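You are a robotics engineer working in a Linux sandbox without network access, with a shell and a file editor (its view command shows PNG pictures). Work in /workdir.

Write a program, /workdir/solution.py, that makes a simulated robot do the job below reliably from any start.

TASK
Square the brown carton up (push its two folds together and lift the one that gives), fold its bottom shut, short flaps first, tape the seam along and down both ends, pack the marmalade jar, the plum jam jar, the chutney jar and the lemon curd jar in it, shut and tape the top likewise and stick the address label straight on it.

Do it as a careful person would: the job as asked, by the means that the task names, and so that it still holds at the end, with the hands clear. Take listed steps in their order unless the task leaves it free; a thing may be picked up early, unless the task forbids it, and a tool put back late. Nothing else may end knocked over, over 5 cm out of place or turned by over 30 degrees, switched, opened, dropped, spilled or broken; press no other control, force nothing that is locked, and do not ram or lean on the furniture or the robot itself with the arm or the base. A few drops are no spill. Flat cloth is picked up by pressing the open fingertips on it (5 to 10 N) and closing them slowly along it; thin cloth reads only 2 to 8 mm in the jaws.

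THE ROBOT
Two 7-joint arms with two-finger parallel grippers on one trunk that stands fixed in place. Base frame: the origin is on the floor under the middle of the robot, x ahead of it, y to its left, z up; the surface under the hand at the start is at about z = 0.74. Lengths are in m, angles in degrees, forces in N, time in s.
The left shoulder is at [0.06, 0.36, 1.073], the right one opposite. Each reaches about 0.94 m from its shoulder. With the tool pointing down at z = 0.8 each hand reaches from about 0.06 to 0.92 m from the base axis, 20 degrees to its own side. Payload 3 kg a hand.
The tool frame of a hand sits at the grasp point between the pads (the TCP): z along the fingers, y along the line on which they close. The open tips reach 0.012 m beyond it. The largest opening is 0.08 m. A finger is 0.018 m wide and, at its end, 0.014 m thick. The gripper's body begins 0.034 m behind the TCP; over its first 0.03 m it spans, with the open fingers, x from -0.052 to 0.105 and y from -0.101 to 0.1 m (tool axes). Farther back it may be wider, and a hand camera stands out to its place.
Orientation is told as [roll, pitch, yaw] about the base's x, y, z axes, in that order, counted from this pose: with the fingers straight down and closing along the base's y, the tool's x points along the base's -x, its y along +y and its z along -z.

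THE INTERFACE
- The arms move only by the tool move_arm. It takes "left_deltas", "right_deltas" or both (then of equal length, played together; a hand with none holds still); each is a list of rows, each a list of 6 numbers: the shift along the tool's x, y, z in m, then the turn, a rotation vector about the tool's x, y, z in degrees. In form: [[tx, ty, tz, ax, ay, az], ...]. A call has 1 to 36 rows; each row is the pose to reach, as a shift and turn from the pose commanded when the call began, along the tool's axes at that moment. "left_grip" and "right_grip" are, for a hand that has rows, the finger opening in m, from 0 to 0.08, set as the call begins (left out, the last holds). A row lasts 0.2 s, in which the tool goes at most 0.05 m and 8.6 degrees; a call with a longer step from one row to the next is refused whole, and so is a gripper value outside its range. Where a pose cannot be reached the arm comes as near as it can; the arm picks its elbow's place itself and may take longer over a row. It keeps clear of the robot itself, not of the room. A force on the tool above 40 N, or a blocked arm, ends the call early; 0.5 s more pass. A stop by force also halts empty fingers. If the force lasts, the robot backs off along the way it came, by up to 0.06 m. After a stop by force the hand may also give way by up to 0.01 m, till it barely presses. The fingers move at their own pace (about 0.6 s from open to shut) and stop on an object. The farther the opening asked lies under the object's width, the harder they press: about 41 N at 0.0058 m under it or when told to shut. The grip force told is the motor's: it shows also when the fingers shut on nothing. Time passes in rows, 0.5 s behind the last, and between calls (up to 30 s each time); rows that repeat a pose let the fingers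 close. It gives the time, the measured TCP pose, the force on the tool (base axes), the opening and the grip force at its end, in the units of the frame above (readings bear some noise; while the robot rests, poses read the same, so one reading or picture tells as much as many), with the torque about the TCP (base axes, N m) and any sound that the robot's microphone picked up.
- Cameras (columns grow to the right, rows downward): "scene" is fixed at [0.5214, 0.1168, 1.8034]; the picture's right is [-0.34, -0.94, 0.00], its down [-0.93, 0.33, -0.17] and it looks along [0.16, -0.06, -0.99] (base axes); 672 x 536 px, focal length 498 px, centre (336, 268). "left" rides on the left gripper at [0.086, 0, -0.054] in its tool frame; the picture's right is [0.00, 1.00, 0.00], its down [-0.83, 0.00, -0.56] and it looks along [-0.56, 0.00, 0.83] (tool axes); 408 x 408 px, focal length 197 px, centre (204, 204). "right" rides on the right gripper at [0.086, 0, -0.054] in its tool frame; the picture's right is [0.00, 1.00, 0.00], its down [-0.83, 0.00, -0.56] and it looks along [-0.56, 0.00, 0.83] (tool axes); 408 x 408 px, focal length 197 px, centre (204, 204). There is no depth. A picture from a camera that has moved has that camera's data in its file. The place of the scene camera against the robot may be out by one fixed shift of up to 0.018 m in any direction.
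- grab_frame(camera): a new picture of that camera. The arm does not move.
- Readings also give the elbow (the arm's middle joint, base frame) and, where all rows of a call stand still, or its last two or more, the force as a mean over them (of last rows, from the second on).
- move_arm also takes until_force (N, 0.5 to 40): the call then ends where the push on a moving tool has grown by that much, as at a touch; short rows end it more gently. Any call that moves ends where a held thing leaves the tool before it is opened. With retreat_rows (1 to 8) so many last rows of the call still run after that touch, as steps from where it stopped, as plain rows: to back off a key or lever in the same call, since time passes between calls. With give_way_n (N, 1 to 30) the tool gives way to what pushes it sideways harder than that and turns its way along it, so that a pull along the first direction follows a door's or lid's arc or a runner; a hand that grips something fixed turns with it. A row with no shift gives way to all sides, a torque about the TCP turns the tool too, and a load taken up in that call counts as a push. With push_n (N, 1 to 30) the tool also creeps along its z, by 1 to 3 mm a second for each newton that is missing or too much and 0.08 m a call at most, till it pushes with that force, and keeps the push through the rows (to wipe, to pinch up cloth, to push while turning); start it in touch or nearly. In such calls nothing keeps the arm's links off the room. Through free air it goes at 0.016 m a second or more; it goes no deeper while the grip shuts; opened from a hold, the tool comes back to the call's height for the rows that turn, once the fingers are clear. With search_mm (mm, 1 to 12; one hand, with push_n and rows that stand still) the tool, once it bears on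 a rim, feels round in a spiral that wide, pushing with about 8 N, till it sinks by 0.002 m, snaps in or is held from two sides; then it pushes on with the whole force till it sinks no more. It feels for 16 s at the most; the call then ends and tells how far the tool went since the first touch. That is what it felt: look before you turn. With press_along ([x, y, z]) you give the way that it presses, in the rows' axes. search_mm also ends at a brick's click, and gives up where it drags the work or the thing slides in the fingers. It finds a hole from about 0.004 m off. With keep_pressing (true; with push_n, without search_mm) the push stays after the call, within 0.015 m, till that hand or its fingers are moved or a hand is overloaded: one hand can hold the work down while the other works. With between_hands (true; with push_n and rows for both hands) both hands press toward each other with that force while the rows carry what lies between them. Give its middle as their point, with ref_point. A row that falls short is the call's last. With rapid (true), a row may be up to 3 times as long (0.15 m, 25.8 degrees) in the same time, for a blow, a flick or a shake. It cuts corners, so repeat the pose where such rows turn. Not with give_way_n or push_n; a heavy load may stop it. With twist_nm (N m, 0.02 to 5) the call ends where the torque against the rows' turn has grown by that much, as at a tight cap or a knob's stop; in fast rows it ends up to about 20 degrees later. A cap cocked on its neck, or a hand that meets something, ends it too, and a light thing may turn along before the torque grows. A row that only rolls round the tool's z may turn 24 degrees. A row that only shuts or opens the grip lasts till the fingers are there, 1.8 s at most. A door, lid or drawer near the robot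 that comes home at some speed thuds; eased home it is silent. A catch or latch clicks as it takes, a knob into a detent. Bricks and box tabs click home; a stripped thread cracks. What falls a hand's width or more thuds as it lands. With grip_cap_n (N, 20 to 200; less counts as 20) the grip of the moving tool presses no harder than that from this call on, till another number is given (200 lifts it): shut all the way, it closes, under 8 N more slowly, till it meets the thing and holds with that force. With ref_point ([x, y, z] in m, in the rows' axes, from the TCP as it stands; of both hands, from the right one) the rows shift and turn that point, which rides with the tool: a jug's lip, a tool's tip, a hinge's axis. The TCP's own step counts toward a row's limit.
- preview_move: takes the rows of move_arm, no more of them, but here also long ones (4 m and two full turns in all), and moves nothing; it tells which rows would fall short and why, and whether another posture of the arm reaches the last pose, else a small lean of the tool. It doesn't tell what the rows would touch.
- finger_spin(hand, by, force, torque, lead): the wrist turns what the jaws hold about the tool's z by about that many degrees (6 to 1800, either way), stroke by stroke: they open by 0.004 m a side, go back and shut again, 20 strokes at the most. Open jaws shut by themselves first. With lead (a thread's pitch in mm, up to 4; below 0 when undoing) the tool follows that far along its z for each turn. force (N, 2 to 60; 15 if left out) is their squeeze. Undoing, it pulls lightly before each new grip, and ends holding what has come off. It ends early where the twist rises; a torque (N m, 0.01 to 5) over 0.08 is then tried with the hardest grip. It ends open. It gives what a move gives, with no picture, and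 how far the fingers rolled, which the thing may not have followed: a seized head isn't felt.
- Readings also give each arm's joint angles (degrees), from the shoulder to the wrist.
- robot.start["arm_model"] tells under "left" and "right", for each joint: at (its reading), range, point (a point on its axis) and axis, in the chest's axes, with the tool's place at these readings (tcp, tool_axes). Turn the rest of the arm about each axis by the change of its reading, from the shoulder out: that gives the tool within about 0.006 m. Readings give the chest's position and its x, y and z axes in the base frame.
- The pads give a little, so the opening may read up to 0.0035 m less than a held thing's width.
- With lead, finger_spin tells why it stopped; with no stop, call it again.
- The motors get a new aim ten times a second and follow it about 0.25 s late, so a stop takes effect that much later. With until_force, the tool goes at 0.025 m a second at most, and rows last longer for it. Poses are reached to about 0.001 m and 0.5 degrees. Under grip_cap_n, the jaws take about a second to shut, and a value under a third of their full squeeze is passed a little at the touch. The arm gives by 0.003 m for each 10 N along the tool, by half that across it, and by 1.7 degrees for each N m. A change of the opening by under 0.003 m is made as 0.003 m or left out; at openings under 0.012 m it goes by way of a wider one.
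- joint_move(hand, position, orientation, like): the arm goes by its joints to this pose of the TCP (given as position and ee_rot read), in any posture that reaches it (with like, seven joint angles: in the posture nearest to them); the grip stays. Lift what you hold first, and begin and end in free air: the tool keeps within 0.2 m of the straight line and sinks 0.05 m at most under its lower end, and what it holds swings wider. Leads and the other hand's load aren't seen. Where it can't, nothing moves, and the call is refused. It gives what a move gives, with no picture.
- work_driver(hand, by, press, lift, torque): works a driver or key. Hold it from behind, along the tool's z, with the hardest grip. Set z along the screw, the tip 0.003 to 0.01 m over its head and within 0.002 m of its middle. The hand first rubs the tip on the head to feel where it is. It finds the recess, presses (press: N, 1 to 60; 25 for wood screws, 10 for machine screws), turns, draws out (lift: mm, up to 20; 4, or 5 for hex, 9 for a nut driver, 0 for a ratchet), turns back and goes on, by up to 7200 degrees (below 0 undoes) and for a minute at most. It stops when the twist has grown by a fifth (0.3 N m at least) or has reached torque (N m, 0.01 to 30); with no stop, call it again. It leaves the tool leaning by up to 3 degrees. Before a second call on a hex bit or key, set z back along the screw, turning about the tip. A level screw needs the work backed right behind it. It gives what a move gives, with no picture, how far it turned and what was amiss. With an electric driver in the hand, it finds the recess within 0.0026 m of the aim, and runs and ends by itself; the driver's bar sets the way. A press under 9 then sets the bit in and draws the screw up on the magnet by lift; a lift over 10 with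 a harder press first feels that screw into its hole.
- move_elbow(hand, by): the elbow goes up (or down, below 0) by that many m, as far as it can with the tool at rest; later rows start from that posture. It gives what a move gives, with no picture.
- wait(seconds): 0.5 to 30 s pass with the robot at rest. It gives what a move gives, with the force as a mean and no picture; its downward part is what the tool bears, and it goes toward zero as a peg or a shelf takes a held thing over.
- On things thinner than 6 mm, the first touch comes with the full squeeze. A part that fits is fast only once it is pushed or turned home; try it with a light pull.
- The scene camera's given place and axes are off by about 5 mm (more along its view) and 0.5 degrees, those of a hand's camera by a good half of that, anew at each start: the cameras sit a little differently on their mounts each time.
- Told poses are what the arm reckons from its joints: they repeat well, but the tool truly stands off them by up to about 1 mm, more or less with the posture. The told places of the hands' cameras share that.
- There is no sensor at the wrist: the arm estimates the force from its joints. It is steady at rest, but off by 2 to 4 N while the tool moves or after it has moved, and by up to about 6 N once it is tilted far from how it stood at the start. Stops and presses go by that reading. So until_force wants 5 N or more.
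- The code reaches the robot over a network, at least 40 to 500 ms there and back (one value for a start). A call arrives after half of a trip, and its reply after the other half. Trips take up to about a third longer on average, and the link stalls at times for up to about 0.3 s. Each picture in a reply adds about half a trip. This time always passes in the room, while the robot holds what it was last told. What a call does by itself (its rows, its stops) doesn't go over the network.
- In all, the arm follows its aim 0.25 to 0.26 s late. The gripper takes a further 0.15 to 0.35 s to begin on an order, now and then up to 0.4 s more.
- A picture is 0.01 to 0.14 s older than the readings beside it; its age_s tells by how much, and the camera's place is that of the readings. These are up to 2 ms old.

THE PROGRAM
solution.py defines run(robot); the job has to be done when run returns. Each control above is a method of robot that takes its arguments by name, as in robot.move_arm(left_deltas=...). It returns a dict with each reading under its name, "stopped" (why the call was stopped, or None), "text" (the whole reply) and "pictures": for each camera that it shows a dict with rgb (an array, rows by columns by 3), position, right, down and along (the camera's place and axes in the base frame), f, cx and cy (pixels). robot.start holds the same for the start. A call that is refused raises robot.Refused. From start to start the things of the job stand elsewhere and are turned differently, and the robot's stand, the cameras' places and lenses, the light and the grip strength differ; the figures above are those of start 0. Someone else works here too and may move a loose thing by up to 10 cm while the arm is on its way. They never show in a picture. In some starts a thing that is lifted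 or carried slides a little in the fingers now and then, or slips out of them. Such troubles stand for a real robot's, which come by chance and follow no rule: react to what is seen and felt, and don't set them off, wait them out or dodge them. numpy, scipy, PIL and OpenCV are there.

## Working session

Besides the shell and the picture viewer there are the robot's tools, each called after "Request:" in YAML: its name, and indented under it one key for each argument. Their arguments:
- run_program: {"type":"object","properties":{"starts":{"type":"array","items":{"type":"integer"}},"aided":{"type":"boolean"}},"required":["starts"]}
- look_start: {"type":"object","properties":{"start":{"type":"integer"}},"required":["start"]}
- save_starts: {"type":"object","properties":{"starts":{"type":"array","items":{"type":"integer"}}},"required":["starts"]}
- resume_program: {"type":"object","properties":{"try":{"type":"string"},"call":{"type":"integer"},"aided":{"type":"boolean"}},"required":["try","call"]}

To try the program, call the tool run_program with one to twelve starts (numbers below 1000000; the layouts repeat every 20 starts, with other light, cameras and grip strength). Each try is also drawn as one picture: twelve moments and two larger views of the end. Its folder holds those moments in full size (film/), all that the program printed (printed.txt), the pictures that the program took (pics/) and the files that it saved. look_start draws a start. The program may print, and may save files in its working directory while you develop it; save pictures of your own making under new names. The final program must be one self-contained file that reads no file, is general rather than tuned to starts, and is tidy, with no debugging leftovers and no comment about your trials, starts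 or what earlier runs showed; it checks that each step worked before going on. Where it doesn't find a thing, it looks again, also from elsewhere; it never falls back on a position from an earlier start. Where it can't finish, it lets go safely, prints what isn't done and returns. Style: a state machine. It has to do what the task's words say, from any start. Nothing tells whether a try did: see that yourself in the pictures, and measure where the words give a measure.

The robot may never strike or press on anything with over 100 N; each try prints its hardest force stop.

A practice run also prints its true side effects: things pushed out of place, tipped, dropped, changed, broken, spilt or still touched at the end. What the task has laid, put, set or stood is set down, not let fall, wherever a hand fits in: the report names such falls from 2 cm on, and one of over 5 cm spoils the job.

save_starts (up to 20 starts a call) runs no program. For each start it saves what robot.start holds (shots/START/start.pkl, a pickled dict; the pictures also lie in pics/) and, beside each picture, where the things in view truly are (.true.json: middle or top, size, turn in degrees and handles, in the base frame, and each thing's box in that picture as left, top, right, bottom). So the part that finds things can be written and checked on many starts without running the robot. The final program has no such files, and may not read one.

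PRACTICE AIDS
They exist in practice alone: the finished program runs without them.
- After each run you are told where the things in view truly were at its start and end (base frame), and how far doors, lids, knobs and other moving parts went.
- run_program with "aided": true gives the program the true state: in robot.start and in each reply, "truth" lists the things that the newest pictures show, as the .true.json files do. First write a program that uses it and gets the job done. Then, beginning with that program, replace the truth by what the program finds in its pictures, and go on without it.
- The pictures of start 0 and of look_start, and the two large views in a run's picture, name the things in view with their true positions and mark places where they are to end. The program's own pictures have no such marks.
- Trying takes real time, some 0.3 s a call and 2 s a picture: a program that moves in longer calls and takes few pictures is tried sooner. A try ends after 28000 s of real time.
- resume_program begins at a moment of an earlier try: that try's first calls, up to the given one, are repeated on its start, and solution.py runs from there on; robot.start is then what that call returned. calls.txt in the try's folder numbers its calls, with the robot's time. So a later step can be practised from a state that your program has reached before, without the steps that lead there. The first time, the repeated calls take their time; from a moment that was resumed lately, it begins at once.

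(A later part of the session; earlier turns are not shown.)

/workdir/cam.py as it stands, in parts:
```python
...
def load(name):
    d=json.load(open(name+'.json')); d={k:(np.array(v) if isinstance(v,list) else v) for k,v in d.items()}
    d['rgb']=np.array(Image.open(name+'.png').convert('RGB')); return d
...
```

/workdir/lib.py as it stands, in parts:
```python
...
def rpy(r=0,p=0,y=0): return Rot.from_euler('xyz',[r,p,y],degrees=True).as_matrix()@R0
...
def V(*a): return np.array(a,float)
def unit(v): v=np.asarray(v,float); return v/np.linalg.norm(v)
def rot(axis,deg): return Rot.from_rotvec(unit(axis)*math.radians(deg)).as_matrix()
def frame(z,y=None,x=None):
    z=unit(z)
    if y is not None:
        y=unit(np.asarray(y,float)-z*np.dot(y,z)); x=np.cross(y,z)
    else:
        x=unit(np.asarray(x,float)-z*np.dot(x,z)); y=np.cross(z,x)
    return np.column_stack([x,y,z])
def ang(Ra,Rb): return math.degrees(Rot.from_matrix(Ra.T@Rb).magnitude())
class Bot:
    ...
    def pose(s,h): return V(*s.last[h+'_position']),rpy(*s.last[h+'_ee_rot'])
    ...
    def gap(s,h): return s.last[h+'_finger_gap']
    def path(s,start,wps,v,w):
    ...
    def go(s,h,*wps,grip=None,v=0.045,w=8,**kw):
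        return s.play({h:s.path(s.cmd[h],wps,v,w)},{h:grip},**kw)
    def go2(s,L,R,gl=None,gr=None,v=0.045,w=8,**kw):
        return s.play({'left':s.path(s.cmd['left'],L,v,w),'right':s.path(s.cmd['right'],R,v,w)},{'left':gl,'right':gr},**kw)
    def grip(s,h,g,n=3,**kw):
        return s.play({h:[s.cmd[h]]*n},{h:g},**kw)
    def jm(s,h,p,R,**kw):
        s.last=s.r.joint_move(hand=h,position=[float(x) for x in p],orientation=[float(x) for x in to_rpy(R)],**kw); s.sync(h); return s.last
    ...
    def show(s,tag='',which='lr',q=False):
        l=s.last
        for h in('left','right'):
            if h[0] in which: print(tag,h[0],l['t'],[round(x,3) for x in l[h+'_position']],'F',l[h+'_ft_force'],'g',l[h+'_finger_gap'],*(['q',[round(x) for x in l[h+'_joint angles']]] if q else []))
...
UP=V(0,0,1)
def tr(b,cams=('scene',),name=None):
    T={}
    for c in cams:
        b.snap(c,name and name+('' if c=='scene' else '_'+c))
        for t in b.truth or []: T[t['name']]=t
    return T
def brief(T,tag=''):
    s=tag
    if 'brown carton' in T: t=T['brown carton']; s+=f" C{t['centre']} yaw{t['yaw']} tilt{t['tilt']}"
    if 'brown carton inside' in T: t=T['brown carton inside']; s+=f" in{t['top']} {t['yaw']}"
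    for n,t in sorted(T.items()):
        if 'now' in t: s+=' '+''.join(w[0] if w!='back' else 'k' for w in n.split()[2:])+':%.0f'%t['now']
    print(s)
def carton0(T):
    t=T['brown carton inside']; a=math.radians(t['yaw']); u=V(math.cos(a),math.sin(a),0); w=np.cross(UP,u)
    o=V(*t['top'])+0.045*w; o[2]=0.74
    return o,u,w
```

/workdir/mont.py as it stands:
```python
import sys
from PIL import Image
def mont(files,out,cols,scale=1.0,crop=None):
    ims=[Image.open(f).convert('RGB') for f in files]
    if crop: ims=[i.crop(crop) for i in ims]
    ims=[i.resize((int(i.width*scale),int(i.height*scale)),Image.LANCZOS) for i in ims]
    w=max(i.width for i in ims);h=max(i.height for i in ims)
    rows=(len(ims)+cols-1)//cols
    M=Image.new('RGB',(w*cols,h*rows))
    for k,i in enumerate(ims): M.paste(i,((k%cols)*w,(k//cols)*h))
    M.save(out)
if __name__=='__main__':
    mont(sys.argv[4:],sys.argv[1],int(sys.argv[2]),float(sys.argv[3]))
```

View /workdir/v/a.png

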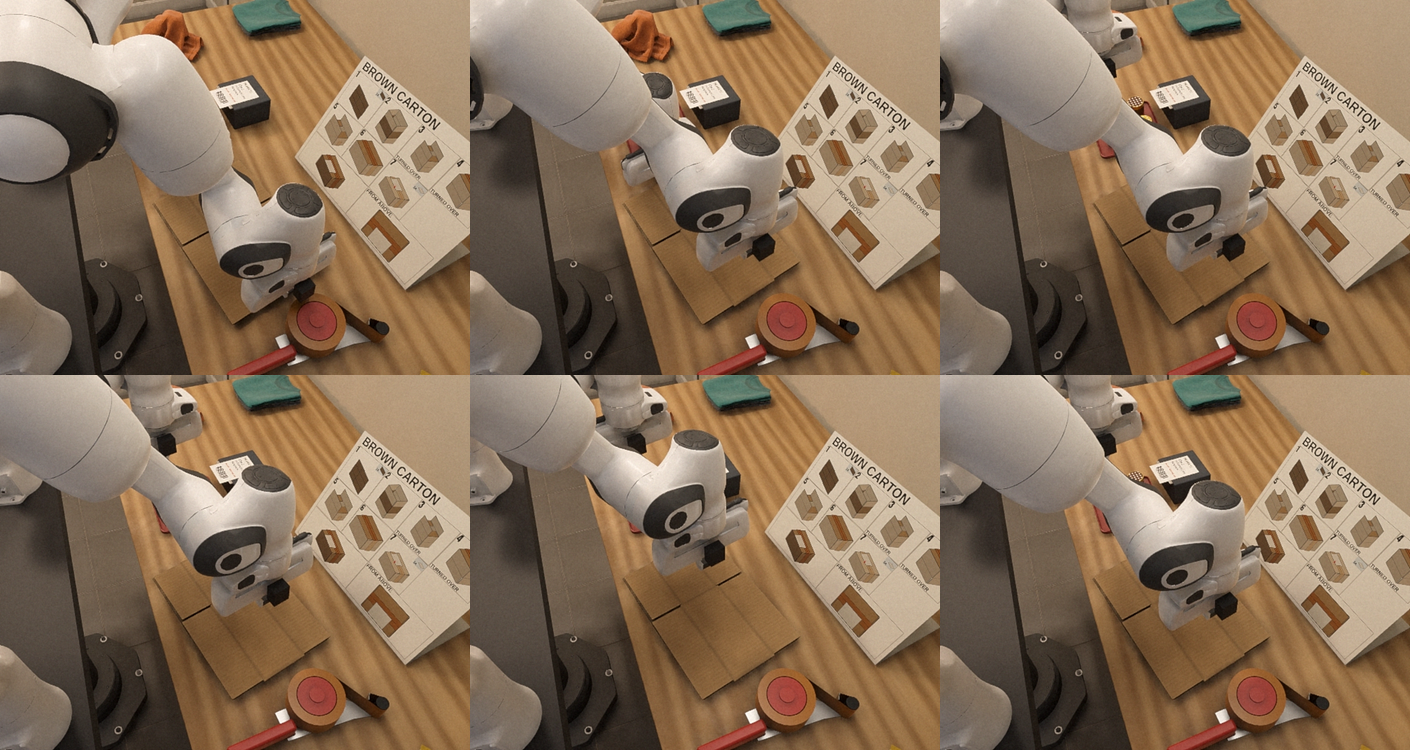

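```bash
cd /workdir; cat > solution.py <<'E'
import sys,os,time
sys.path.insert(0,'/workdir')
from lib import *
def run(robot):
    b=Bot(robot)
    T={t['name']:t for t in robot.start['truth']}
    o,u,w=carton0(T)
    RL=frame(z=-UP,x=-u); RR=frame(z=-UP+0.08*u,x=-u)
    A=o-0.105*u; B=o+0.105*u
    hl=A-0.016*u+UP*0.0135; hr=B+(0.15+0.014)*u+UP*0.0135
    b.go2([(hl+UP*0.15,RL),(hl+UP*.02,RL)],[(hr+UP*0.15,RR),(hr+UP*.02,RR)],0,0)
    b.go2([(hl,RL)],[(hr,RR)],v=0.01)
    b.go('left',(hl+0.004*u,RL),v=0.004)
    b.go('right',(hr-0.02*u,RR),v=0.004,until_force=6)
    p=b.pose('right')[0]; r=(p-B)@u; z0=p[2]-0.74; print(r,z0)
    b.go('right',(p-0.004*u,RR),v=0.004); b.show('pre')
    def arc(a): k=0.004+0.004*min(a,20)/20; a=math.radians(a); return B+u*(r-k-0.15+0.15*math.cos(a))+UP*(z0+0.15*math.sin(a)),RR
    for a0,a1 in((0,4),(4,15),(15,42)):
        b.go('right',*[arc(a) for a in np.linspace(a0,a1,6)[1:]],v=0.01); b.show(a1); brief(tr(b,name='a%d'%a1),str(a1))
    b.go('left',(hl-0.02*u,RL),(hl-0.05*u+UP*0.05,RL),(hl-0.12*u+UP*0.2,RL),v=0.02); brief(tr(b,name='rel'),'rel')
    for a0,a1 in((42,70),(70,90),(90,110),(110,60)):
        b.go('right',*[arc(a) for a in np.linspace(a0,a1,6)[1:]],v=0.015); brief(tr(b,name='a%d'%a1),str(a1))
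E
```

```text
(no output)
```

Request:
run_program:
  starts: [5]
  aided: true

```text
start 5: the program ran to its end; ended at 26 s after 21 calls; force stops 0; side effects: none; picture: runs/006_start5/film.png
truly, at the start (base frame, m): brown carton middle [0.498, -0.186, 0.742], turned -77.0 degrees; marmalade jar middle [0.458, 0.146, 0.771], turned -103.0 degrees; brown carton inside top [0.454, -0.196, 0.818], turned -77.0 degrees; plum jam jar middle [0.456, 0.064, 0.771], turned -94.0 degrees; chutney jar middle [0.54, 0.145, 0.771], turned -85.0 degrees; lemon curd jar middle [0.538, 0.063, 0.771], turned -76.0 degrees; address label middle [0.644, 0.118, 0.815], turned -87.0 degrees; brown carton back top flap middle [0.617, -0.312, 0.751], turned to 0.0 degrees (shut 90.0, open 0.0); carton leaflet middle [0.861, -0.288, 0.873], turned -82.0 degrees; brown carton right top flap middle [0.62, -0.343, 0.744], turned to -0.0 degrees (shut 90.0, open 0.0); brown carton back wall middle [0.531, -0.332, 0.751], turned to 178.0 degrees (shut 90.0, open 0.0); label feeder middle [0.67, 0.12, 0.777], turned -87.0 degrees; brown carton front top flap middle [0.584, -0.166, 0.742], turned to 0.0 degrees (shut 90.0, open 0.0); brown carton right wall middle [0.538, -0.362, 0.744], turned to 2.0 degrees (shut 90.0, open 0.0); brown carton left top flap middle [0.574, -0.138, 0.748], turned to 0.0 degrees (shut 90.0, open 0.0); brown carton left wall middle [0.491, -0.156, 0.748], turned to 2.0 degrees (shut 90.0, open 0.0)
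truly, at the end (base frame, m): brown carton middle [0.49, -0.157, 0.742], turned -77.0 degrees; marmalade jar middle [0.458, 0.146, 0.771], turned -103.0 degrees; plum jam jar middle [0.456, 0.064, 0.771], turned -94.0 degrees; chutney jar middle [0.54, 0.145, 0.771], turned -85.0 degrees; lemon curd jar middle [0.538, 0.063, 0.771], turned -76.0 degrees; address label middle [0.644, 0.118, 0.815], turned -87.0 degrees; brown carton back wall middle [0.524, -0.3, 0.772], turned to 170.0 degrees (shut 90.0, open 0.0); brown carton right wall middle [0.532, -0.331, 0.755], turned to 10.0 degrees (shut 90.0, open 0.0); brown carton back top flap middle [0.611, -0.28, 0.772], turned to 0.0 degrees (shut 90.0, open 0.0); brown carton back bottom flap middle [0.438, -0.321, 0.772], turned to 0.0 degrees (shut 90.0, open 0.0); brown carton right top flap middle [0.614, -0.311, 0.755], turned to -0.0 degrees (shut 90.0, open 0.0); brown carton right bottom flap middle [0.449, -0.35, 0.755], turned to -0.1 degrees (shut 90.0, open 0.0); red tape gun middle [0.54, -0.528, 0.769], turned 3.0 degrees; red tray middle [0.498, 0.105, 0.746], turned -91.0 degrees; brown carton left wall middle [0.483, -0.126, 0.759], turned to 10.0 degrees (shut 90.0, open 0.0); brown carton front top flap middle [0.577, -0.136, 0.742], turned to 0.1 degrees (shut 90.0, open 0.0)
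truly, parts that move: brown carton back top flap turns from 90 (shut) to 0 (open) degrees: 0 at the start, 0 to 0 on the way, 0 at the end; brown carton right top flap turns from 90 (shut) to 0 (open) degrees: -0 at the start, -0 to -0 on the way, -0 at the end; brown carton back wall turns from 90 (shut) to 0 (open) degrees: 178 at the start, 137.7 to 178 on the way, 170 at the end; brown carton front top flap turns from 90 (shut) to 0 (open) degrees: 0 at the start, 0 to 0.1 on the way, 0.1 at the end; brown carton right wall turns from 90 (shut) to 0 (open) degrees: 2 at the start, 2 to 10 on the way, 10 at the end; brown carton left top flap turns from 90 (shut) to 0 (open) degrees: 0 at the start, 0 to 0 on the way, -0 at the end; brown carton left wall turns from 90 (shut) to 0 (open) degrees: 2 at the start, 2 to 42.3 on the way, 10 at the end; brown carton left bottom flap turns from 90 (shut) to 0 (open) degrees: 0 at the start, 0 to 0 on the way, 0 at the end
STOP stopped in row 5 (right hand): the force on the tool changed by as much as was asked; the commanded pose now lies on the row's line, as far along as the tool got
0.15470947670114543 0.01429999999999998
pre l 7.4 [0.472, -0.069, 0.753] F [-2.0, 4.4, -0.4] g 0.0
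pre r 7.4 [0.556, -0.437, 0.754] F [0.6, -5.9, 1.5] g 0.0
4 l 8.9 [0.471, -0.069, 0.753] F [-2.3, 6.0, 0.1] g 0.0
4 r 8.9 [0.555, -0.436, 0.764] F [1.2, -5.6, -0.8] g 0.0
4 C[0.497, -0.18, 0.745] yaw-77.0 tilt2 kbf:0 ktf:0 kw:178 fbf:0 ftf:0 lbf:0 ltf:0 lw:2
  off right 0.005 0.4
15 l 10.9 [0.471, -0.066, 0.752] F [-2.7, 10.8, 0.9] g 0.0
15 r 10.9 [0.554, -0.432, 0.792] F [2.3, -11.6, -0.4] g 0.0
15 C[0.496, -0.177, 0.751] yaw-77.0 tilt5 kbf:0 ktf:0 kw:178 fbf:0 ftf:0 lbf:0 ltf:0 lw:2 rbf:-0
  off right 0.0044 0.5
42 l 13.8 [0.471, -0.066, 0.752] F [-3.1, 11.2, 1.3] g 0.0
42 r 13.8 [0.547, -0.397, 0.857] F [0.0, -10.1, 5.0] g 0.0
42 C[0.497, -0.179, 0.742] yaw-77.0 tilt0 kbf:0 ktf:0 kw:138 fbf:0 ftf:0 lbf:0 ltf:0 lw:42 rbf:-0
rel C[0.49, -0.157, 0.742] yaw-77.0 tilt0 kbf:0 ktf:0 kw:170 ltf:-0 lw:10 rbf:-0 rtf:-0 rw:10
70 C[0.49, -0.157, 0.742] yaw-77.0 tilt0 kbf:0 ktf:0 kw:170 ftf:0 lw:10 rbf:-0 rtf:-0 rw:10
90 C[0.49, -0.157, 0.742] yaw-77.0 tilt0 kbf:0 ktf:0 kw:170 fbf:0 ftf:0 lw:10 rbf:-0 rtf:-0 rw:10
110 C[0.49, -0.157, 0.742] yaw-77.0 tilt0 kbf:0 ktf:0 kw:170 fbf:0 ftf:0 ltf:-0 lw:10 rbf:-0 rtf:-0 rw:10
60 C[0.49, -0.157, 0.742] yaw-77.0 tilt0 kbf:0 ktf:0 kw:170 ftf:0 lw:10 rbf:-0 rtf:-0 rw:10
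```

```bash
cd /workdir; d=$(ls -d runs/* | tail -1);  python3 mont.py v/a.png 3 0.7 $d/{a15,a42,rel,a70,a110,a60}.png
```

```text
(no output)
```

View /workdir/v/a.png

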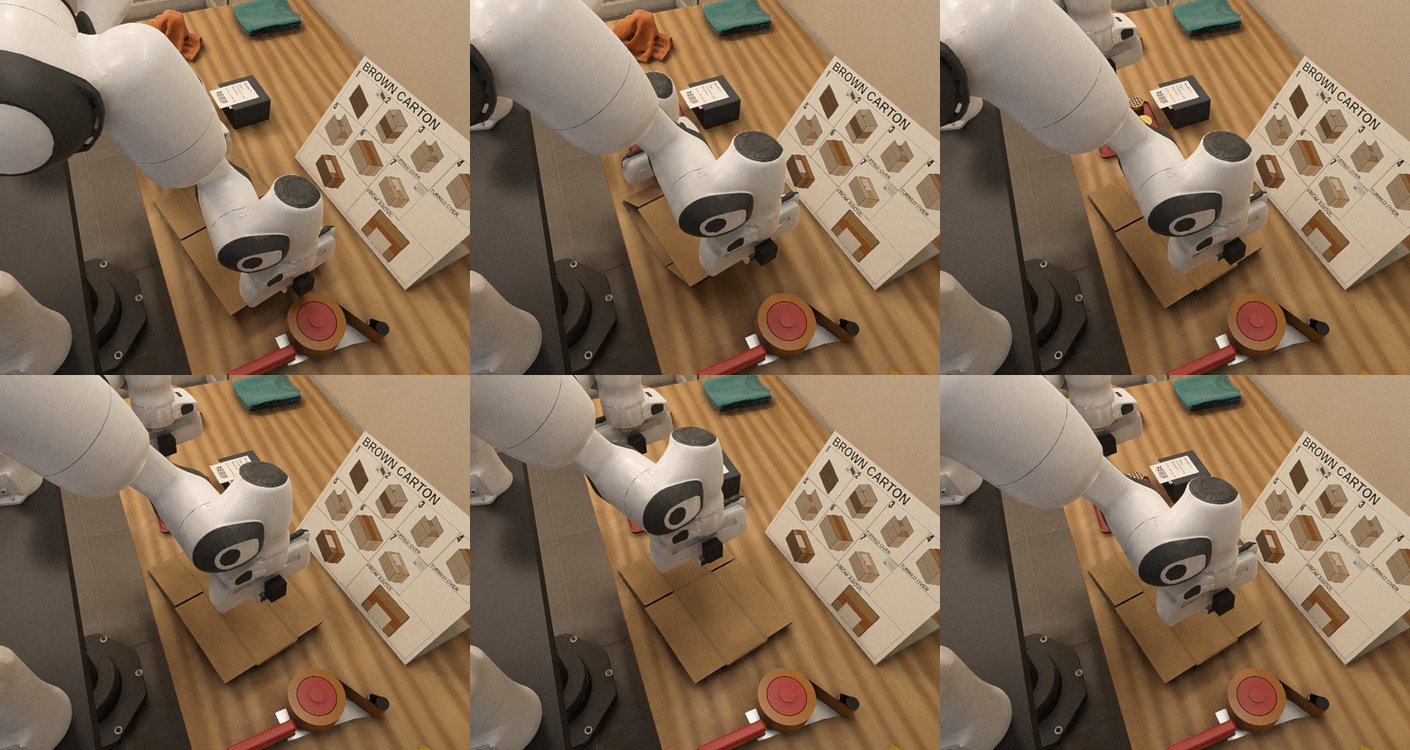

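```bash
cd /workdir
cat > kin.py <<'E'
import numpy as np,pickle,math
from scipy.spatial.transform import Rotation as Rot
from lib import *
_d=pickle.load(open('/workdir/shots/0/start.pkl','rb'))
def rodr(a,t):
    K=np.array([[0,-a[2],a[1]],[a[2],0,-a[0]],[-a[1],a[0],0]]); return np.eye(3)+math.sin(t)*K+(1-math.cos(t))*K@K
class Arm:
    def __init__(s,h):
        m=_d['arm_model'][h]; s.at=np.radians(m['at']); s.rng=np.radians(m['range']); c=V(0,0,1.073)
        s.pt=np.array(m['point'])+c; s.ax=np.array([unit(a) for a in m['axis']]); s.tcp=V(*m['tcp'])+c; s.R=np.array(m['tool_axes']).T
    def fk(s,q):
        R=np.eye(3);t=np.zeros(3);P=[];A=[]
        for i in range(7):
            P.append(R@s.pt[i]+t);A.append(R@s.ax[i])
            Ri=rodr(s.ax[i],q[i]-s.at[i]); t=R@(s.pt[i]-Ri@s.pt[i])+t; R=R@Ri
        return R@s.tcp+t,R@s.R,np.array(P),np.array(A)
    def ik(s,p,R,q,it=60,center=0.05):
        q=q.copy(); mid=s.rng.mean(1); half=(s.rng[:,1]-s.rng[:,0])/2
        for k in range(it):
            x,Rx,P,A=s.fk(q); e=np.r_[p-x,0.3*Rot.from_matrix(R@Rx.T).as_rotvec()]
            J=np.vstack([np.cross(A,x-P).T,0.3*A.T]); Ji=J.T@np.linalg.inv(J@J.T+1e-4*np.eye(6))
            n=(q-mid)/half; dq=Ji@e
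            if k<it-8: dq+=(np.eye(7)-Ji@J)@(-center*10*n**5)
            dq*=min(1,0.3/max(1e-9,abs(dq).max())); q=np.clip(q+dq,s.rng[:,0],s.rng[:,1])
        x,Rx,P,A=s.fk(q)
        return q,np.linalg.norm(p-x)+0.003*ang(R,Rx)
    def margin(s,q): return np.degrees(np.minimum(q-s.rng[:,0],s.rng[:,1]-q).min())
    def solve(s,p,R,n=8,seed=0):
        g=np.random.default_rng(seed); out=[]
        for k in range(n):
            q0=s.at if k==0 else np.clip(s.at+g.normal(size=7)*[0.7,0.5,0.7,0.3,1.2,0.6,1.5],s.rng[:,0],s.rng[:,1])
            q,e=s.ik(np.asarray(p,float),R,q0)
            if e<0.002: out.append(q)
        return out
    def track(s,poses,q):
        qs=[];worst=0
        for p,R in poses:
            q,e=s.ik(np.asarray(p,float),R,q,it=20); qs.append(q); worst=max(worst,e)
        return np.array(qs),worst
ARM={h:Arm(h) for h in('left','right')}
def deg(q): return np.round(np.degrees(q)).astype(int).tolist()
E
python3 - <<'E'
from kin import *
a=ARM['right']
print(a.fk(np.radians([-8.7, 15.0, -10.3, 119.9, -8.2, 78.1, -15.4]))[0], '0.4802, -0.5367, 0.9277')
# gun in vertical plane: travel dir t, phi = handle elevation; grip at gun x=-0.045
def gunR(t,phi):
    t=unit(t); f=math.radians(phi); gx=-(math.cos(f)*t+math.sin(f)*UP); gy=-math.sin(f)*t+math.cos(f)*UP
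    return np.column_stack([gx,gy,np.cross(gx,gy)])
ROLLER=V(0.142,-0.05,0); GRIP=V(-0.05,-0.0165,0)
for flip in (0,180):
  for beta in (0,25):
    Rg=Rot.from_euler('y',-beta,degrees=True).as_matrix()@rpy(0,0,flip)
    for c in ([0.45,-0.2],[0.62,-0.17]):
      for yaw in (90,120,150,180,-90):
        t=V(math.cos(math.radians(yaw)),math.sin(math.radians(yaw)),0)
        res=[]
        for ztop in (0.85,0.92):
            poses=[]
            for s_,dz,phi in [(-0.117,-0.04,90),(-0.117,0.012,90),(-0.05,0.012,90),(0,0.012,75),(0.06,.012,60),(0.117,0.012,45),(0.117,-0.04,40)]:
                G=gunR(t,phi); r=V(*c,ztop+dz)+t*s_; poses.append((r+G@(GRIP-ROLLER),G@Rg))
            best=(-1,None)
            for q in a.solve(*poses[0],n=5):
                qs,e=a.track(poses,q); m=min(a.margin(x) for x in qs)
                if e<0.003 and m>best[0]: best=(m,deg(qs[0]),deg(qs[-1]))
            res.append(best)
        print(flip,beta,c,yaw,[round(r[0]) for r in res],res[0][1:])
E
```

```text
[ 0.48018505 -0.53680739  0.92730096] 0.4802, -0.5367, 0.9277
0 0 [0.45, -0.2] 90 [-1, -1] (None,)
0 0 [0.45, -0.2] 120 [-1, -1] (None,)
0 0 [0.45, -0.2] 150 [-1, -1] (None,)
0 0 [0.45, -0.2] 180 [-1, -1] (None,)
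0 0 [0.45, -0.2] -90 [36, 28] ([15, 48, 13, 77, 34, 136, 36], [-24, 43, 21, 93, -13, 137, -46])
0 0 [0.62, -0.17] 90 [-1, -1] (None,)
0 0 [0.62, -0.17] 120 [-1, -1] (None,)
0 0 [0.62, -0.17] 150 [15, 10] ([119, -65, -105, 110, 67, 28, 39], [117, -40, -97, 159, 139, 52, -71])
0 0 [0.62, -0.17] 180 [14, 11] ([-15, 49, 19, 81, 77, 83, 53], [-31, 3, 28, 160, 86, 90, -33])
0 0 [0.62, -0.17] -90 [-1, -1] (None,)
0 25 [0.45, -0.2] 90 [3, 6] ([48, -55, -68, 171, -153, 34, -72], [57, 17, 8, 128, -87, 75, -89])
0 25 [0.45, -0.2] 120 [12, 16] ([13, -15, -14, 155, 126, 32, 32], [-24, -76, 112, 139, 139, -12, 89])
0 25 [0.45, -0.2] 150 [-1, -1] (None,)
0 25 [0.45, -0.2] 180 [-1, -1] (None,)
0 25 [0.45, -0.2] -90 [53, 45] ([6, 35, 25, 91, 19, 114, 34], [-27, 32, 14, 102, 2, 121, -43])
0 25 [0.62, -0.17] 90 [-1, 28] (None,)
0 25 [0.62, -0.17] 120 [-1, 21] (None,)
0 25 [0.62, -0.17] 150 [-1, 1] (None,)
0 25 [0.62, -0.17] 180 [2, 1] ([3, 40, -2, 83, 70, 76, 61], [20, -18, -11, 172, 108, 60, -28])
0 25 [0.62, -0.17] -90 [-1, -1] (None,)
180 0 [0.45, -0.2] 90 [-1, -1] (None,)
180 0 [0.45, -0.2] 120 [-1, -1] (None,)
180 0 [0.45, -0.2] 150 [-1, -1] (None,)
180 0 [0.45, -0.2] 180 [-1, -1] (None,)
180 0 [0.45, -0.2] -90 [20, 23] ([6, 50, 25, 78, 30, 132, -139], [-60, 79, 72, 88, -21, 150, -177])
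180 0 [0.62, -0.17] 90 [-1, -1] (None,)
180 0 [0.62, -0.17] 120 [-1, -1] (None,)
180 0 [0.62, -0.17] 150 [1, 6] ([-19, 31, 17, 109, 105, 67, -144], [-53, -27, 93, 165, 163, 86, -200])
180 0 [0.62, -0.17] 180 [7, 8] ([135, -76, -109, 85, 27, 57, -110], [80, -76, -103, 167, 24, 28, -176])
180 0 [0.62, -0.17] -90 [-1, -1] (None,)
180 25 [0.45, -0.2] 90 [0, 3] ([52, -73, -82, 174, -150, 43, 86], [90, 19, -28, 128, -81, 66, 90])
180 25 [0.45, -0.2] 120 [10, 13] ([1, -15, -2, 156, 125, 35, -146], [-24, -72, 117, 147, 102, -14, -52])
180 25 [0.45, -0.2] 150 [-1, -1] (None,)
180 25 [0.45, -0.2] 180 [-1, -1] (None,)
180 25 [0.45, -0.2] -90 [24, 26] ([20, 33, 9, 90, 25, 116, -152], [-75, 75, 78, 99, -22, 130, -177])
180 25 [0.62, -0.17] 90 [-1, -1] (None,)
180 25 [0.62, -0.17] 120 [22, 33] ([-77, 76, 79, 120, -129, 13, 50], [-20, 33, 72, 138, -137, 72, 83])
180 25 [0.62, -0.17] 150 [-1, 2] (None,)
180 25 [0.62, -0.17] 180 [2, 2] ([-3, 40, 7, 83, 66, 73, -118], [-13, -20, 23, 172, 111, 70, -205])
180 25 [0.62, -0.17] -90 [-1, -1] (None,)
```

```bash
cd /workdir; python3 - <<'E'
from kin import *
a=ARM['right']
for g in ([0.44,-0.535,10],[0.44,-0.535,-15],[0.44,-0.50,25],[0.42,-0.6,0],[0.54,-0.53,2],[0.73,-0.53,0]):
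  G=rot(UP,g[2])
  for beta,flip in ((0,0),(25,0),(30,180),(45,180),(58,180)):
    Rg=Rot.from_euler('y',-beta,degrees=True).as_matrix()@rpy(0,0,flip)
    p=V(g[0],g[1],0.772)+G@V(-0.125,-0.0165,0)
    S=a.solve(p,G@Rg,n=12); S.sort(key=lambda q:-a.margin(q))
    print(g,beta,flip,[(round(a.margin(q)),deg(q)) for q in S[:2]])
E
```

```text
[0.44, -0.535, 10] 0 0 [(18, [51, -50, -113, 156, -91, 44, 9]), (17, [26, 26, -48, 157, 75, 19, -103])]
[0.44, -0.535, 10] 25 0 [(17, [-27, 14, -10, 157, 112, 22, -157]), (17, [40, -59, -124, 157, -112, 23, 7])]
[0.44, -0.535, 10] 30 180 [(21, [47, -53, -130, 153, -122, 10, -162]), (17, [-39, 14, -2, 157, 115, 26, 17])]
[0.44, -0.535, 10] 45 180 [(25, [40, -66, -135, 149, -133, 2, -165]), (14, [-48, 15, -3, 160, 114, 44, 7])]
[0.44, -0.535, 10] 58 180 [(23, [37, -75, -141, 144, -137, -8, -171]), (14, [-55, 20, -5, 160, 110, 60, 1])]
[0.44, -0.535, -15] 0 0 [(13, [55, -45, -113, 161, -93, 41, 43]), (13, [55, -46, -113, 161, -94, 42, 43])]
[0.44, -0.535, -15] 25 0 [(11, [-134, 51, 59, 163, -142, 29, 69]), (10, [47, 28, -60, 164, 140, 32, -130])]
[0.44, -0.535, -15] 30 180 [(11, [12, 14, -37, 163, 153, 28, 20]), (10, [-133, 50, 58, 163, -154, 27, -101])]
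[0.44, -0.535, -15] 45 180 [(5, [-54, 12, 13, 169, 157, 45, -4]), (5, [-45, 12, 6, 169, 157, 45, -2])]
[0.44, -0.535, -15] 58 180 [(4, [-101, 27, 40, 170, 146, 55, -24]), (3, [-92, 24, 34, 171, 147, 58, -20])]
[0.44, -0.5, 25] 0 0 [(19, [54, -50, -113, 155, -90, 45, -4]), (19, [55, -50, -113, 155, -90, 45, -4])]
[0.44, -0.5, 25] 25 0 [(20, [-92, 32, 23, 151, -99, -13, 2]), (20, [-92, 32, 23, 151, -99, -13, 2])]
[0.44, -0.5, 25] 30 180 [(19, [73, -35, -117, 155, 90, -2, 14]), (19, [73, -35, -117, 155, 90, -2, 14])]
[0.44, -0.5, 25] 45 180 [(18, [-45, 17, -6, 156, 98, 45, 10]), (18, [-43, 17, -7, 156, 98, 46, 10])]
[0.44, -0.5, 25] 58 180 [(19, [-50, 22, -9, 155, 95, 61, 4]), (19, [-48, 22, -10, 155, 95, 61, 4])]
[0.42, -0.6, 0] 0 0 [(20, [44, -51, -113, 154, -90, 46, 10]), (20, [45, -50, -113, 154, -89, 44, 10])]
[0.42, -0.6, 0] 25 0 [(19, [-30, 15, -15, 155, 113, 22, -154]), (19, [33, -59, -123, 155, -113, 24, 10])]
[0.42, -0.6, 0] 30 180 [(22, [39, -54, -129, 152, -121, 11, -160]), (18, [-42, 15, -6, 156, 115, 26, 19])]
[0.42, -0.6, 0] 45 180 [(25, [31, -68, -134, 149, -133, 4, -164]), (18, [-146, 66, 46, 147, -138, 2, -156])]
[0.42, -0.6, 0] 58 180 [(22, [28, -77, -139, 144, -137, -6, -170]), (20, [39, -53, -119, 154, 106, 14, -18])]
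[0.54, -0.53, 2] 0 0 [(27, [34, 33, -49, 147, 68, 26, -78]), (27, [31, 31, -47, 147, 66, 24, -77])]
[0.54, -0.53, 2] 25 0 [(28, [-111, 51, 54, 146, -122, 18, 48]), (27, [9, 23, -30, 147, 121, 22, -138])]
[0.54, -0.53, 2] 30 180 [(27, [-7, 20, -18, 147, 129, 23, 29]), (26, [-6, 20, -19, 148, 129, 23, 30])]
[0.54, -0.53, 2] 45 180 [(22, [-29, 19, -4, 152, 137, 39, 10]), (22, [-29, 19, -4, 152, 137, 39, 10])]
[0.54, -0.53, 2] 58 180 [(20, [-56, 23, 14, 154, 136, 52, -2]), (19, [-54, 23, 12, 155, 136, 52, -1])]
[0.73, -0.53, 0] 0 0 [(56, [13, 40, -30, 118, 37, 32, -44]), (56, [12, 39, -29, 118, 36, 32, -43])]
[0.73, -0.53, 0] 25 0 [(52, [15, 39, -28, 121, 99, 19, -99]), (46, [3, 37, -16, 120, 96, 13, -101])]
[0.73, -0.53, 0] 30 180 [(46, [-2, 36, -12, 119, 111, 13, 62]), (44, [-5, 36, -8, 119, 111, 11, 60])]
[0.73, -0.53, 0] 45 180 [(25, [12, 38, -30, 124, 139, 33, 41]), (25, [10, 38, -28, 124, 139, 32, 39])]
[0.73, -0.53, 0] 58 180 [(14, [-16, 34, -6, 127, 150, 42, 14]), (14, [-22, 34, 0, 127, 150, 41, 11])]
```

```bash
cd /workdir; cat >> lib.py <<'E'
def gunR(t,phi):
    t=unit(t); f=math.radians(phi); gx=-(math.cos(f)*t+math.sin(f)*UP); gy=-math.sin(f)*t+math.cos(f)*UP
    return np.column_stack([gx,gy,np.cross(gx,gy)])
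ROLLER=V(0.142,-0.05,0)
def ft(b,h,tag):
    print(tag,b.last[h+'_ft_force'],b.last[h+'_ft_torque'],'gap',b.gap(h),b.last[h+'_grasp_force'],'q',[round(x) for x in b.last[h+'_joint angles']],*[l for l in b.last['text'].split('\n') if 'sound' in l or 'heard' in l])
def gun(T,tag=''):
    t=T.get('red tape gun'); print(tag,{k:v for k,v in (t or {}).items() if k not in('name','size','box')},[t for n,t in T.items() if 'tape' in n and 'gun' not in n])
E
cat > solution.py <<'E'
import sys,os,time
sys.path.insert(0,'/workdir')
from lib import *
def run(robot):
    b=Bot(robot)
    T={t['name']:t for t in robot.start['truth']}
    o,u,w=carton0(T)
    g=V(0.54,-0.53,0.769); G=rot(UP,2); GRIP=V(-0.055,-0.0165,0.0); Rg=rpy()
    p=g+G@GRIP
    RL=frame(z=-UP,x=-u); hl=o-0.09*u+UP*0.0225
    b.go2([(hl+UP*0.15,RL),(hl+UP*.01,RL)],[(p+UP*0.15,G@Rg),(p,G@Rg)],0.08,0.06)
    b.go('left',(hl-UP*0.003,RL),v=0.005); ft(b,'left','hold')
    ft(b,'right','before')
    b.grip('right',0,5); ft(b,'right','grip')
    b.go('right',(p+UP*0.1,None),v=0.02); b.last=robot.wait(seconds=1); ft(b,'right','lifted'); gun(tr(b,('right',),'lift'))
    def tool(r,phi): Gm=gunR(u,phi); return r+Gm@(GRIP-ROLLER),Gm@Rg
    r0=o+0.06*u+UP*(0.012+0.013)
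    b.go('right',(p+UP*0.3,None))
    P=tool(r0+UP*0.12,60)
    b.jm('right',*P,like=[15,48,13,77,34,136,0]); ft(b,'right','over')
    b.go('right',tool(r0+UP*0.02,60)); ft(b,'right','near'); gun(tr(b,('left',),'near'))
    b.go('right',tool(r0-UP*0.02,60),v=0.004,until_force=6); ft(b,'right','touch')
    dz=b.pose('right')[0][2]-tool(r0,60)[0][2]; print('dz',dz); r0=r0+UP*(dz-0.003)
    b.go('right',tool(r0,60),v=0.004); ft(b,'right','press'); gun(tr(b,('left',),'press'))
    b.go('right',tool(r0+0.06*u,60),v=0.01); ft(b,'right','d1');ft(b,'left','d1'); gun(tr(b,('left',),'d1'))
    b.go('right',tool(r0+0.12*u,60),v=0.01); ft(b,'right','d2'); gun(tr(b,('left',),'d2'))
    b.go('right',tool(r0+0.13*u+0.03*UP,60),v=0.01); ft(b,'right','up'); gun(tr(b,('left','scene'),'up'))
    b.go('right',tool(r0+0.16*u,60),v=0.01); ft(b,'right','dn')
    b.go('right',*[tool(r0+0.16*u,f) for f in range(66,133,6)],v=0.03); ft(b,'right','tilt'); gun(tr(b,('left','scene'),'tilt'))
    b.go('right',tool(r0+0.19*u+0.08*UP,125),v=0.01); ft(b,'right','off'); gun(tr(b,('left','scene'),'off'))
E
```

```text
(no output)
```

Request:
run_program:
  starts: [5]
  aided: true

```text
start 5: the program ran to its end; ended at 34 s after 27 calls; force stops 0; side effects: parcel left is still touched; parcel left bottom is still touched; parcel left top is still touched; parcel gun is still touched; picture: runs/007_start5/film.png
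truly, at the start (base frame, m): brown carton middle [0.498, -0.186, 0.742], turned -77.0 degrees; marmalade jar middle [0.458, 0.146, 0.771], turned -103.0 degrees; brown carton inside top [0.454, -0.196, 0.818], turned -77.0 degrees; plum jam jar middle [0.456, 0.064, 0.771], turned -94.0 degrees; chutney jar middle [0.54, 0.145, 0.771], turned -85.0 degrees; lemon curd jar middle [0.538, 0.063, 0.771], turned -76.0 degrees; address label middle [0.644, 0.118, 0.815], turned -87.0 degrees; brown carton back top flap middle [0.617, -0.312, 0.751], turned to 0.0 degrees (shut 90.0, open 0.0); carton leaflet middle [0.861, -0.288, 0.873], turned -82.0 degrees; brown carton right top flap middle [0.62, -0.343, 0.744], turned to -0.0 degrees (shut 90.0, open 0.0); brown carton back wall middle [0.531, -0.332, 0.751], turned to 178.0 degrees (shut 90.0, open 0.0); label feeder middle [0.67, 0.12, 0.777], turned -87.0 degrees; brown carton front top flap middle [0.584, -0.166, 0.742], turned to 0.0 degrees (shut 90.0, open 0.0); brown carton right wall middle [0.538, -0.362, 0.744], turned to 2.0 degrees (shut 90.0, open 0.0); brown carton left top flap middle [0.574, -0.138, 0.748], turned to 0.0 degrees (shut 90.0, open 0.0); brown carton left wall middle [0.491, -0.156, 0.748], turned to 2.0 degrees (shut 90.0, open 0.0)
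truly, at the end (base frame, m): brown carton middle [0.498, -0.186, 0.742], turned -77.0 degrees; brown carton inside top [0.455, -0.196, 0.818], turned -77.0 degrees; plum jam jar middle [0.456, 0.064, 0.771], turned -94.0 degrees; address label middle [0.644, 0.118, 0.815], turned -87.0 degrees; brown carton left wall middle [0.492, -0.156, 0.748], turned to 2.0 degrees (shut 90.0, open 0.0); red tape gun middle [0.487, -0.31, 0.921], turned -133.0 degrees; brown carton left bottom flap middle [0.409, -0.175, 0.748], turned to 0.0 degrees (shut 90.0, open 0.0); brown carton left top flap middle [0.574, -0.138, 0.748], turned to 0.0 degrees (shut 90.0, open 0.0); brown carton front bottom flap middle [0.411, -0.205, 0.742], turned to 0.1 degrees (shut 90.0, open 0.0); brown carton front top flap middle [0.585, -0.166, 0.742], turned to 0.0 degrees (shut 90.0, open 0.0); red tray middle [0.498, 0.105, 0.746], turned -91.0 degrees; brown carton back wall middle [0.531, -0.332, 0.751], turned to 178.0 degrees (shut 90.0, open 0.0); brown carton right wall middle [0.538, -0.362, 0.744], turned to 2.0 degrees (shut 90.0, open 0.0); brown carton back bottom flap middle [0.444, -0.352, 0.751], turned to 0.5 degrees (shut 90.0, open 0.0); brown carton back top flap middle [0.618, -0.312, 0.751], turned to 0.0 degrees (shut 90.0, open 0.0); brown carton right bottom flap middle [0.455, -0.38, 0.744], turned to -0.1 degrees (shut 90.0, open 0.0)
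truly, parts that move: brown carton back top flap turns from 90 (shut) to 0 (open) degrees: 0 at the start, 0 to 0 on the way, 0 at the end; brown carton right top flap turns from 90 (shut) to 0 (open) degrees: -0 at the start, -0 to -0 on the way, -0 at the end; brown carton back wall turns from 90 (shut) to 0 (open) degrees: 178 at the start, 178 to 178 on the way, 178 at the end; brown carton front top flap turns from 90 (shut) to 0 (open) degrees: 0 at the start, 0 to 0 on the way, 0 at the end; brown carton right wall turns from 90 (shut) to 0 (open) degrees: 2 at the start, 2 to 2 on the way, 2 at the end; brown carton left top flap turns from 90 (shut) to 0 (open) degrees: 0 at the start, 0 to 0 on the way, 0 at the end; brown carton left wall turns from 90 (shut) to 0 (open) degrees: 2 at the start, 2 to 2 on the way, 2 at the end; brown carton left bottom flap turns from 90 (shut) to 0 (open) degrees: 0 at the start, 0 to 0 on the way, 0 at the end
hold [-0.4, -1.1, 1.0] [-0.09, 0.02, 0.08] gap 0.0798 0.1 q [31, 42, 16, 109, -21, 32, -16]
before [-1.3, -0.1, 0.5] [0.06, -0.12, 0.0] gap 0.06 0.1 q [-15, 24, -7, 142, 12, 15, -34]
grip [-2.3, 0.0, 1.4] [-0.18, 0.05, -0.04] gap 0.0221 26.9 q [-15, 24, -7, 142, 11, 15, -34]
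lifted [-1.1, 0.2, -3.1] [0.01, 0.07, -0.14] gap 0.0221 27.1 q [-11, 8, -12, 144, 3, 29, -28]
 {'centre': [0.534, -0.529, 0.84], 'yaw': 2.0, 'tilt': 31, 'foot_top_z': [0.736, 0.943], 'handles': [[0.454, -0.549, 0.887]]} []
over [-2.5, -0.6, -4.9] [-0.25, -0.5, 0.23] gap 0.0221 27.5 q [13, 47, -5, 66, -10, 156, -43]
near [-2.8, -1.0, -6.1] [-0.41, -0.35, -0.02] gap 0.0221 27.0 q [12, 54, -5, 68, -7, 148, -40]
 {'centre': [0.483, -0.282, 0.942], 'yaw': 159.0, 'tilt': 121, 'foot_top_z': [0.789, 1.094], 'handles': [[0.55, -0.321, 0.998]]} []
touch [-1.7, -0.8, -5.1] [-0.42, -0.44, 0.19] gap 0.0221 26.7 q [13, 58, -7, 67, -6, 145, -40]
dz -0.019157004545534373
press [-2.6, -0.5, -5.1] [-0.41, -0.26, 0.14] gap 0.0221 27.2 q [13, 58, -6, 67, -6, 145, -40]
 {'centre': [0.483, -0.282, 0.9], 'yaw': 159.0, 'tilt': 121, 'foot_top_z': [0.748, 1.053], 'handles': [[0.549, -0.321, 0.956]]} []
d1 [-2.0, -0.1, -5.0] [-0.47, -0.3, 0.29] gap 0.0221 26.5 q [9, 60, -7, 64, -13, 145, -47]
d1 [-1.3, 0.8, 4.5] [-0.09, 0.02, 0.03] gap 0.0798 0.1 q [31, 42, 16, 109, -21, 32, -16]
 {'centre': [0.496, -0.341, 0.9], 'yaw': 159.0, 'tilt': 121, 'foot_top_z': [0.748, 1.053], 'handles': [[0.562, -0.38, 0.956]]} []
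d2 [-1.9, -0.4, -6.3] [-0.39, -0.13, 0.19] gap 0.0221 27.3 q [5, 63, -8, 60, -20, 145, -54]
 {'centre': [0.51, -0.4, 0.899], 'yaw': 159.0, 'tilt': 121, 'foot_top_z': [0.747, 1.052], 'handles': [[0.576, -0.439, 0.955]]} []
up [-1.5, -0.9, -5.9] [-0.39, -0.22, 0.1] gap 0.0221 27.5 q [5, 60, -8, 60, -23, 147, -56]
 {'centre': [0.513, -0.409, 0.93], 'yaw': 159.0, 'tilt': 121, 'foot_top_z': [0.777, 1.082], 'handles': [[0.579, -0.448, 0.986]]} []
dn [-1.8, -0.6, -4.9] [-0.32, -0.49, 0.15] gap 0.0221 27.4 q [2, 66, -8, 55, -25, 146, -59]
  off right 0.0096 2.8
tilt [6.5, 1.4, 24.6] [-0.95, 0.65, 0.26] gap 0.0223 26.6 q [30, 70, -26, 61, 10, 146, 27]
 {'centre': [0.476, -0.27, 0.836], 'yaw': -129.0, 'tilt': 122, 'foot_top_z': [0.7, 0.972], 'handles': [[0.53, -0.22, 0.896]]} []
off [-1.5, -1.2, -5.5] [-0.24, -0.31, 0.08] gap 0.0221 26.7 q [27, 58, -25, 68, 0, 148, 14]
 {'centre': [0.487, -0.31, 0.921], 'yaw': -133.0, 'tilt': 122, 'foot_top_z': [0.775, 1.067], 'handles': [[0.54, -0.271, 0.989]]} []
```

```bash
cd /workdir; d=$(ls -d runs/* | tail -1);  python3 mont.py v/a.png 4 1.0 $d/{lift_right,near_left,press_left,d1_left,d2_left,up_left,tilt_left,off_left}.png
```

```text
(no output)
```

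View /workdir/v/a.png

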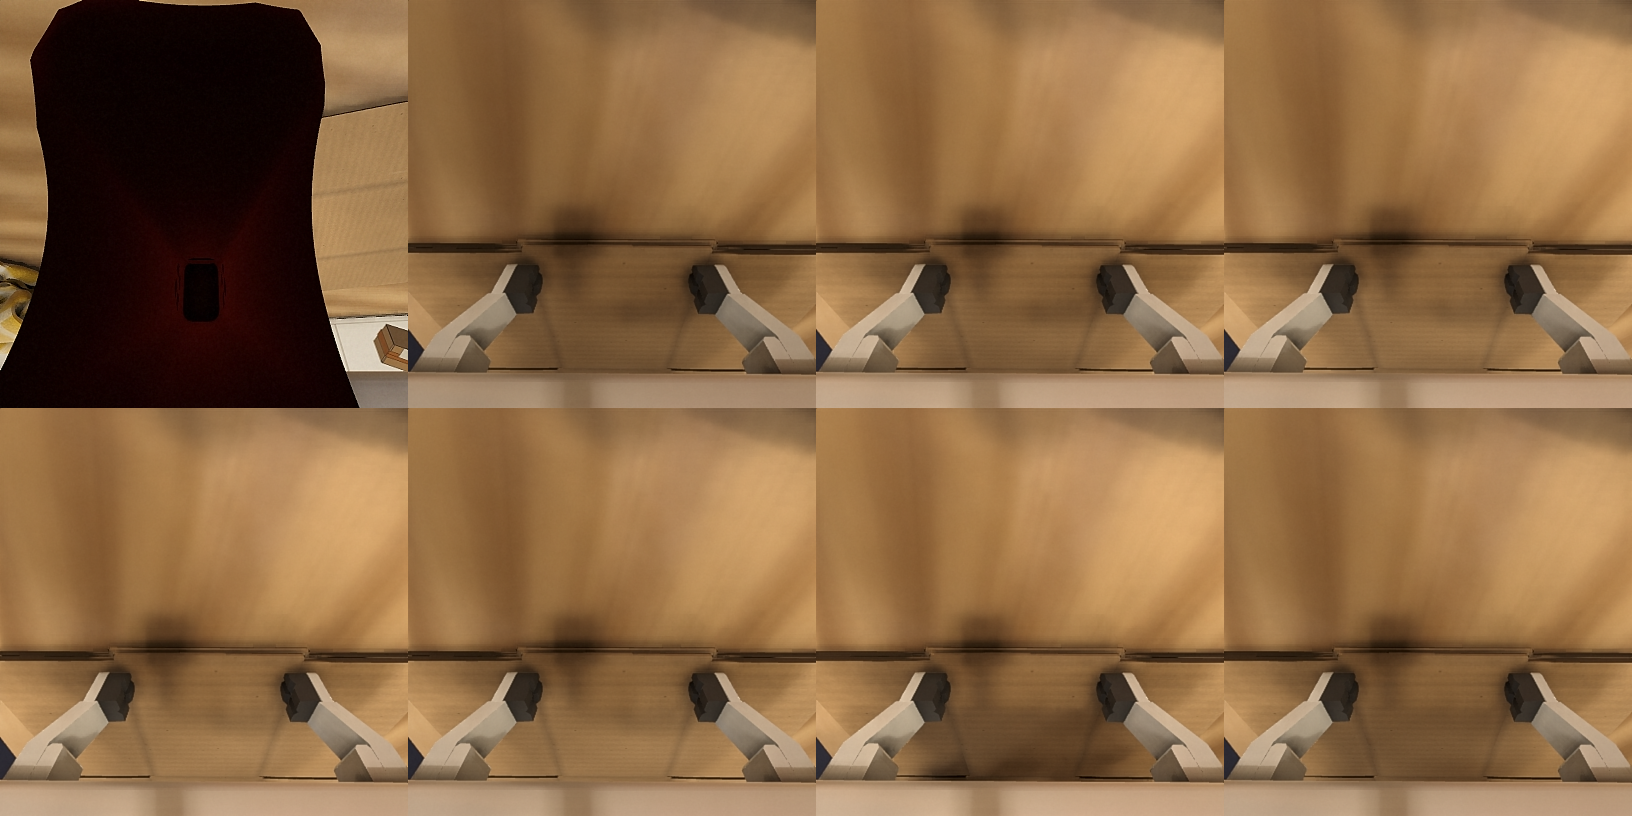

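```bash
cd /workdir; d=$(ls -d runs/* | tail -1);  python3 mont.py v/a.png 3 0.9 $d/{up,tilt,off}.png
```

```text
(no output)
```

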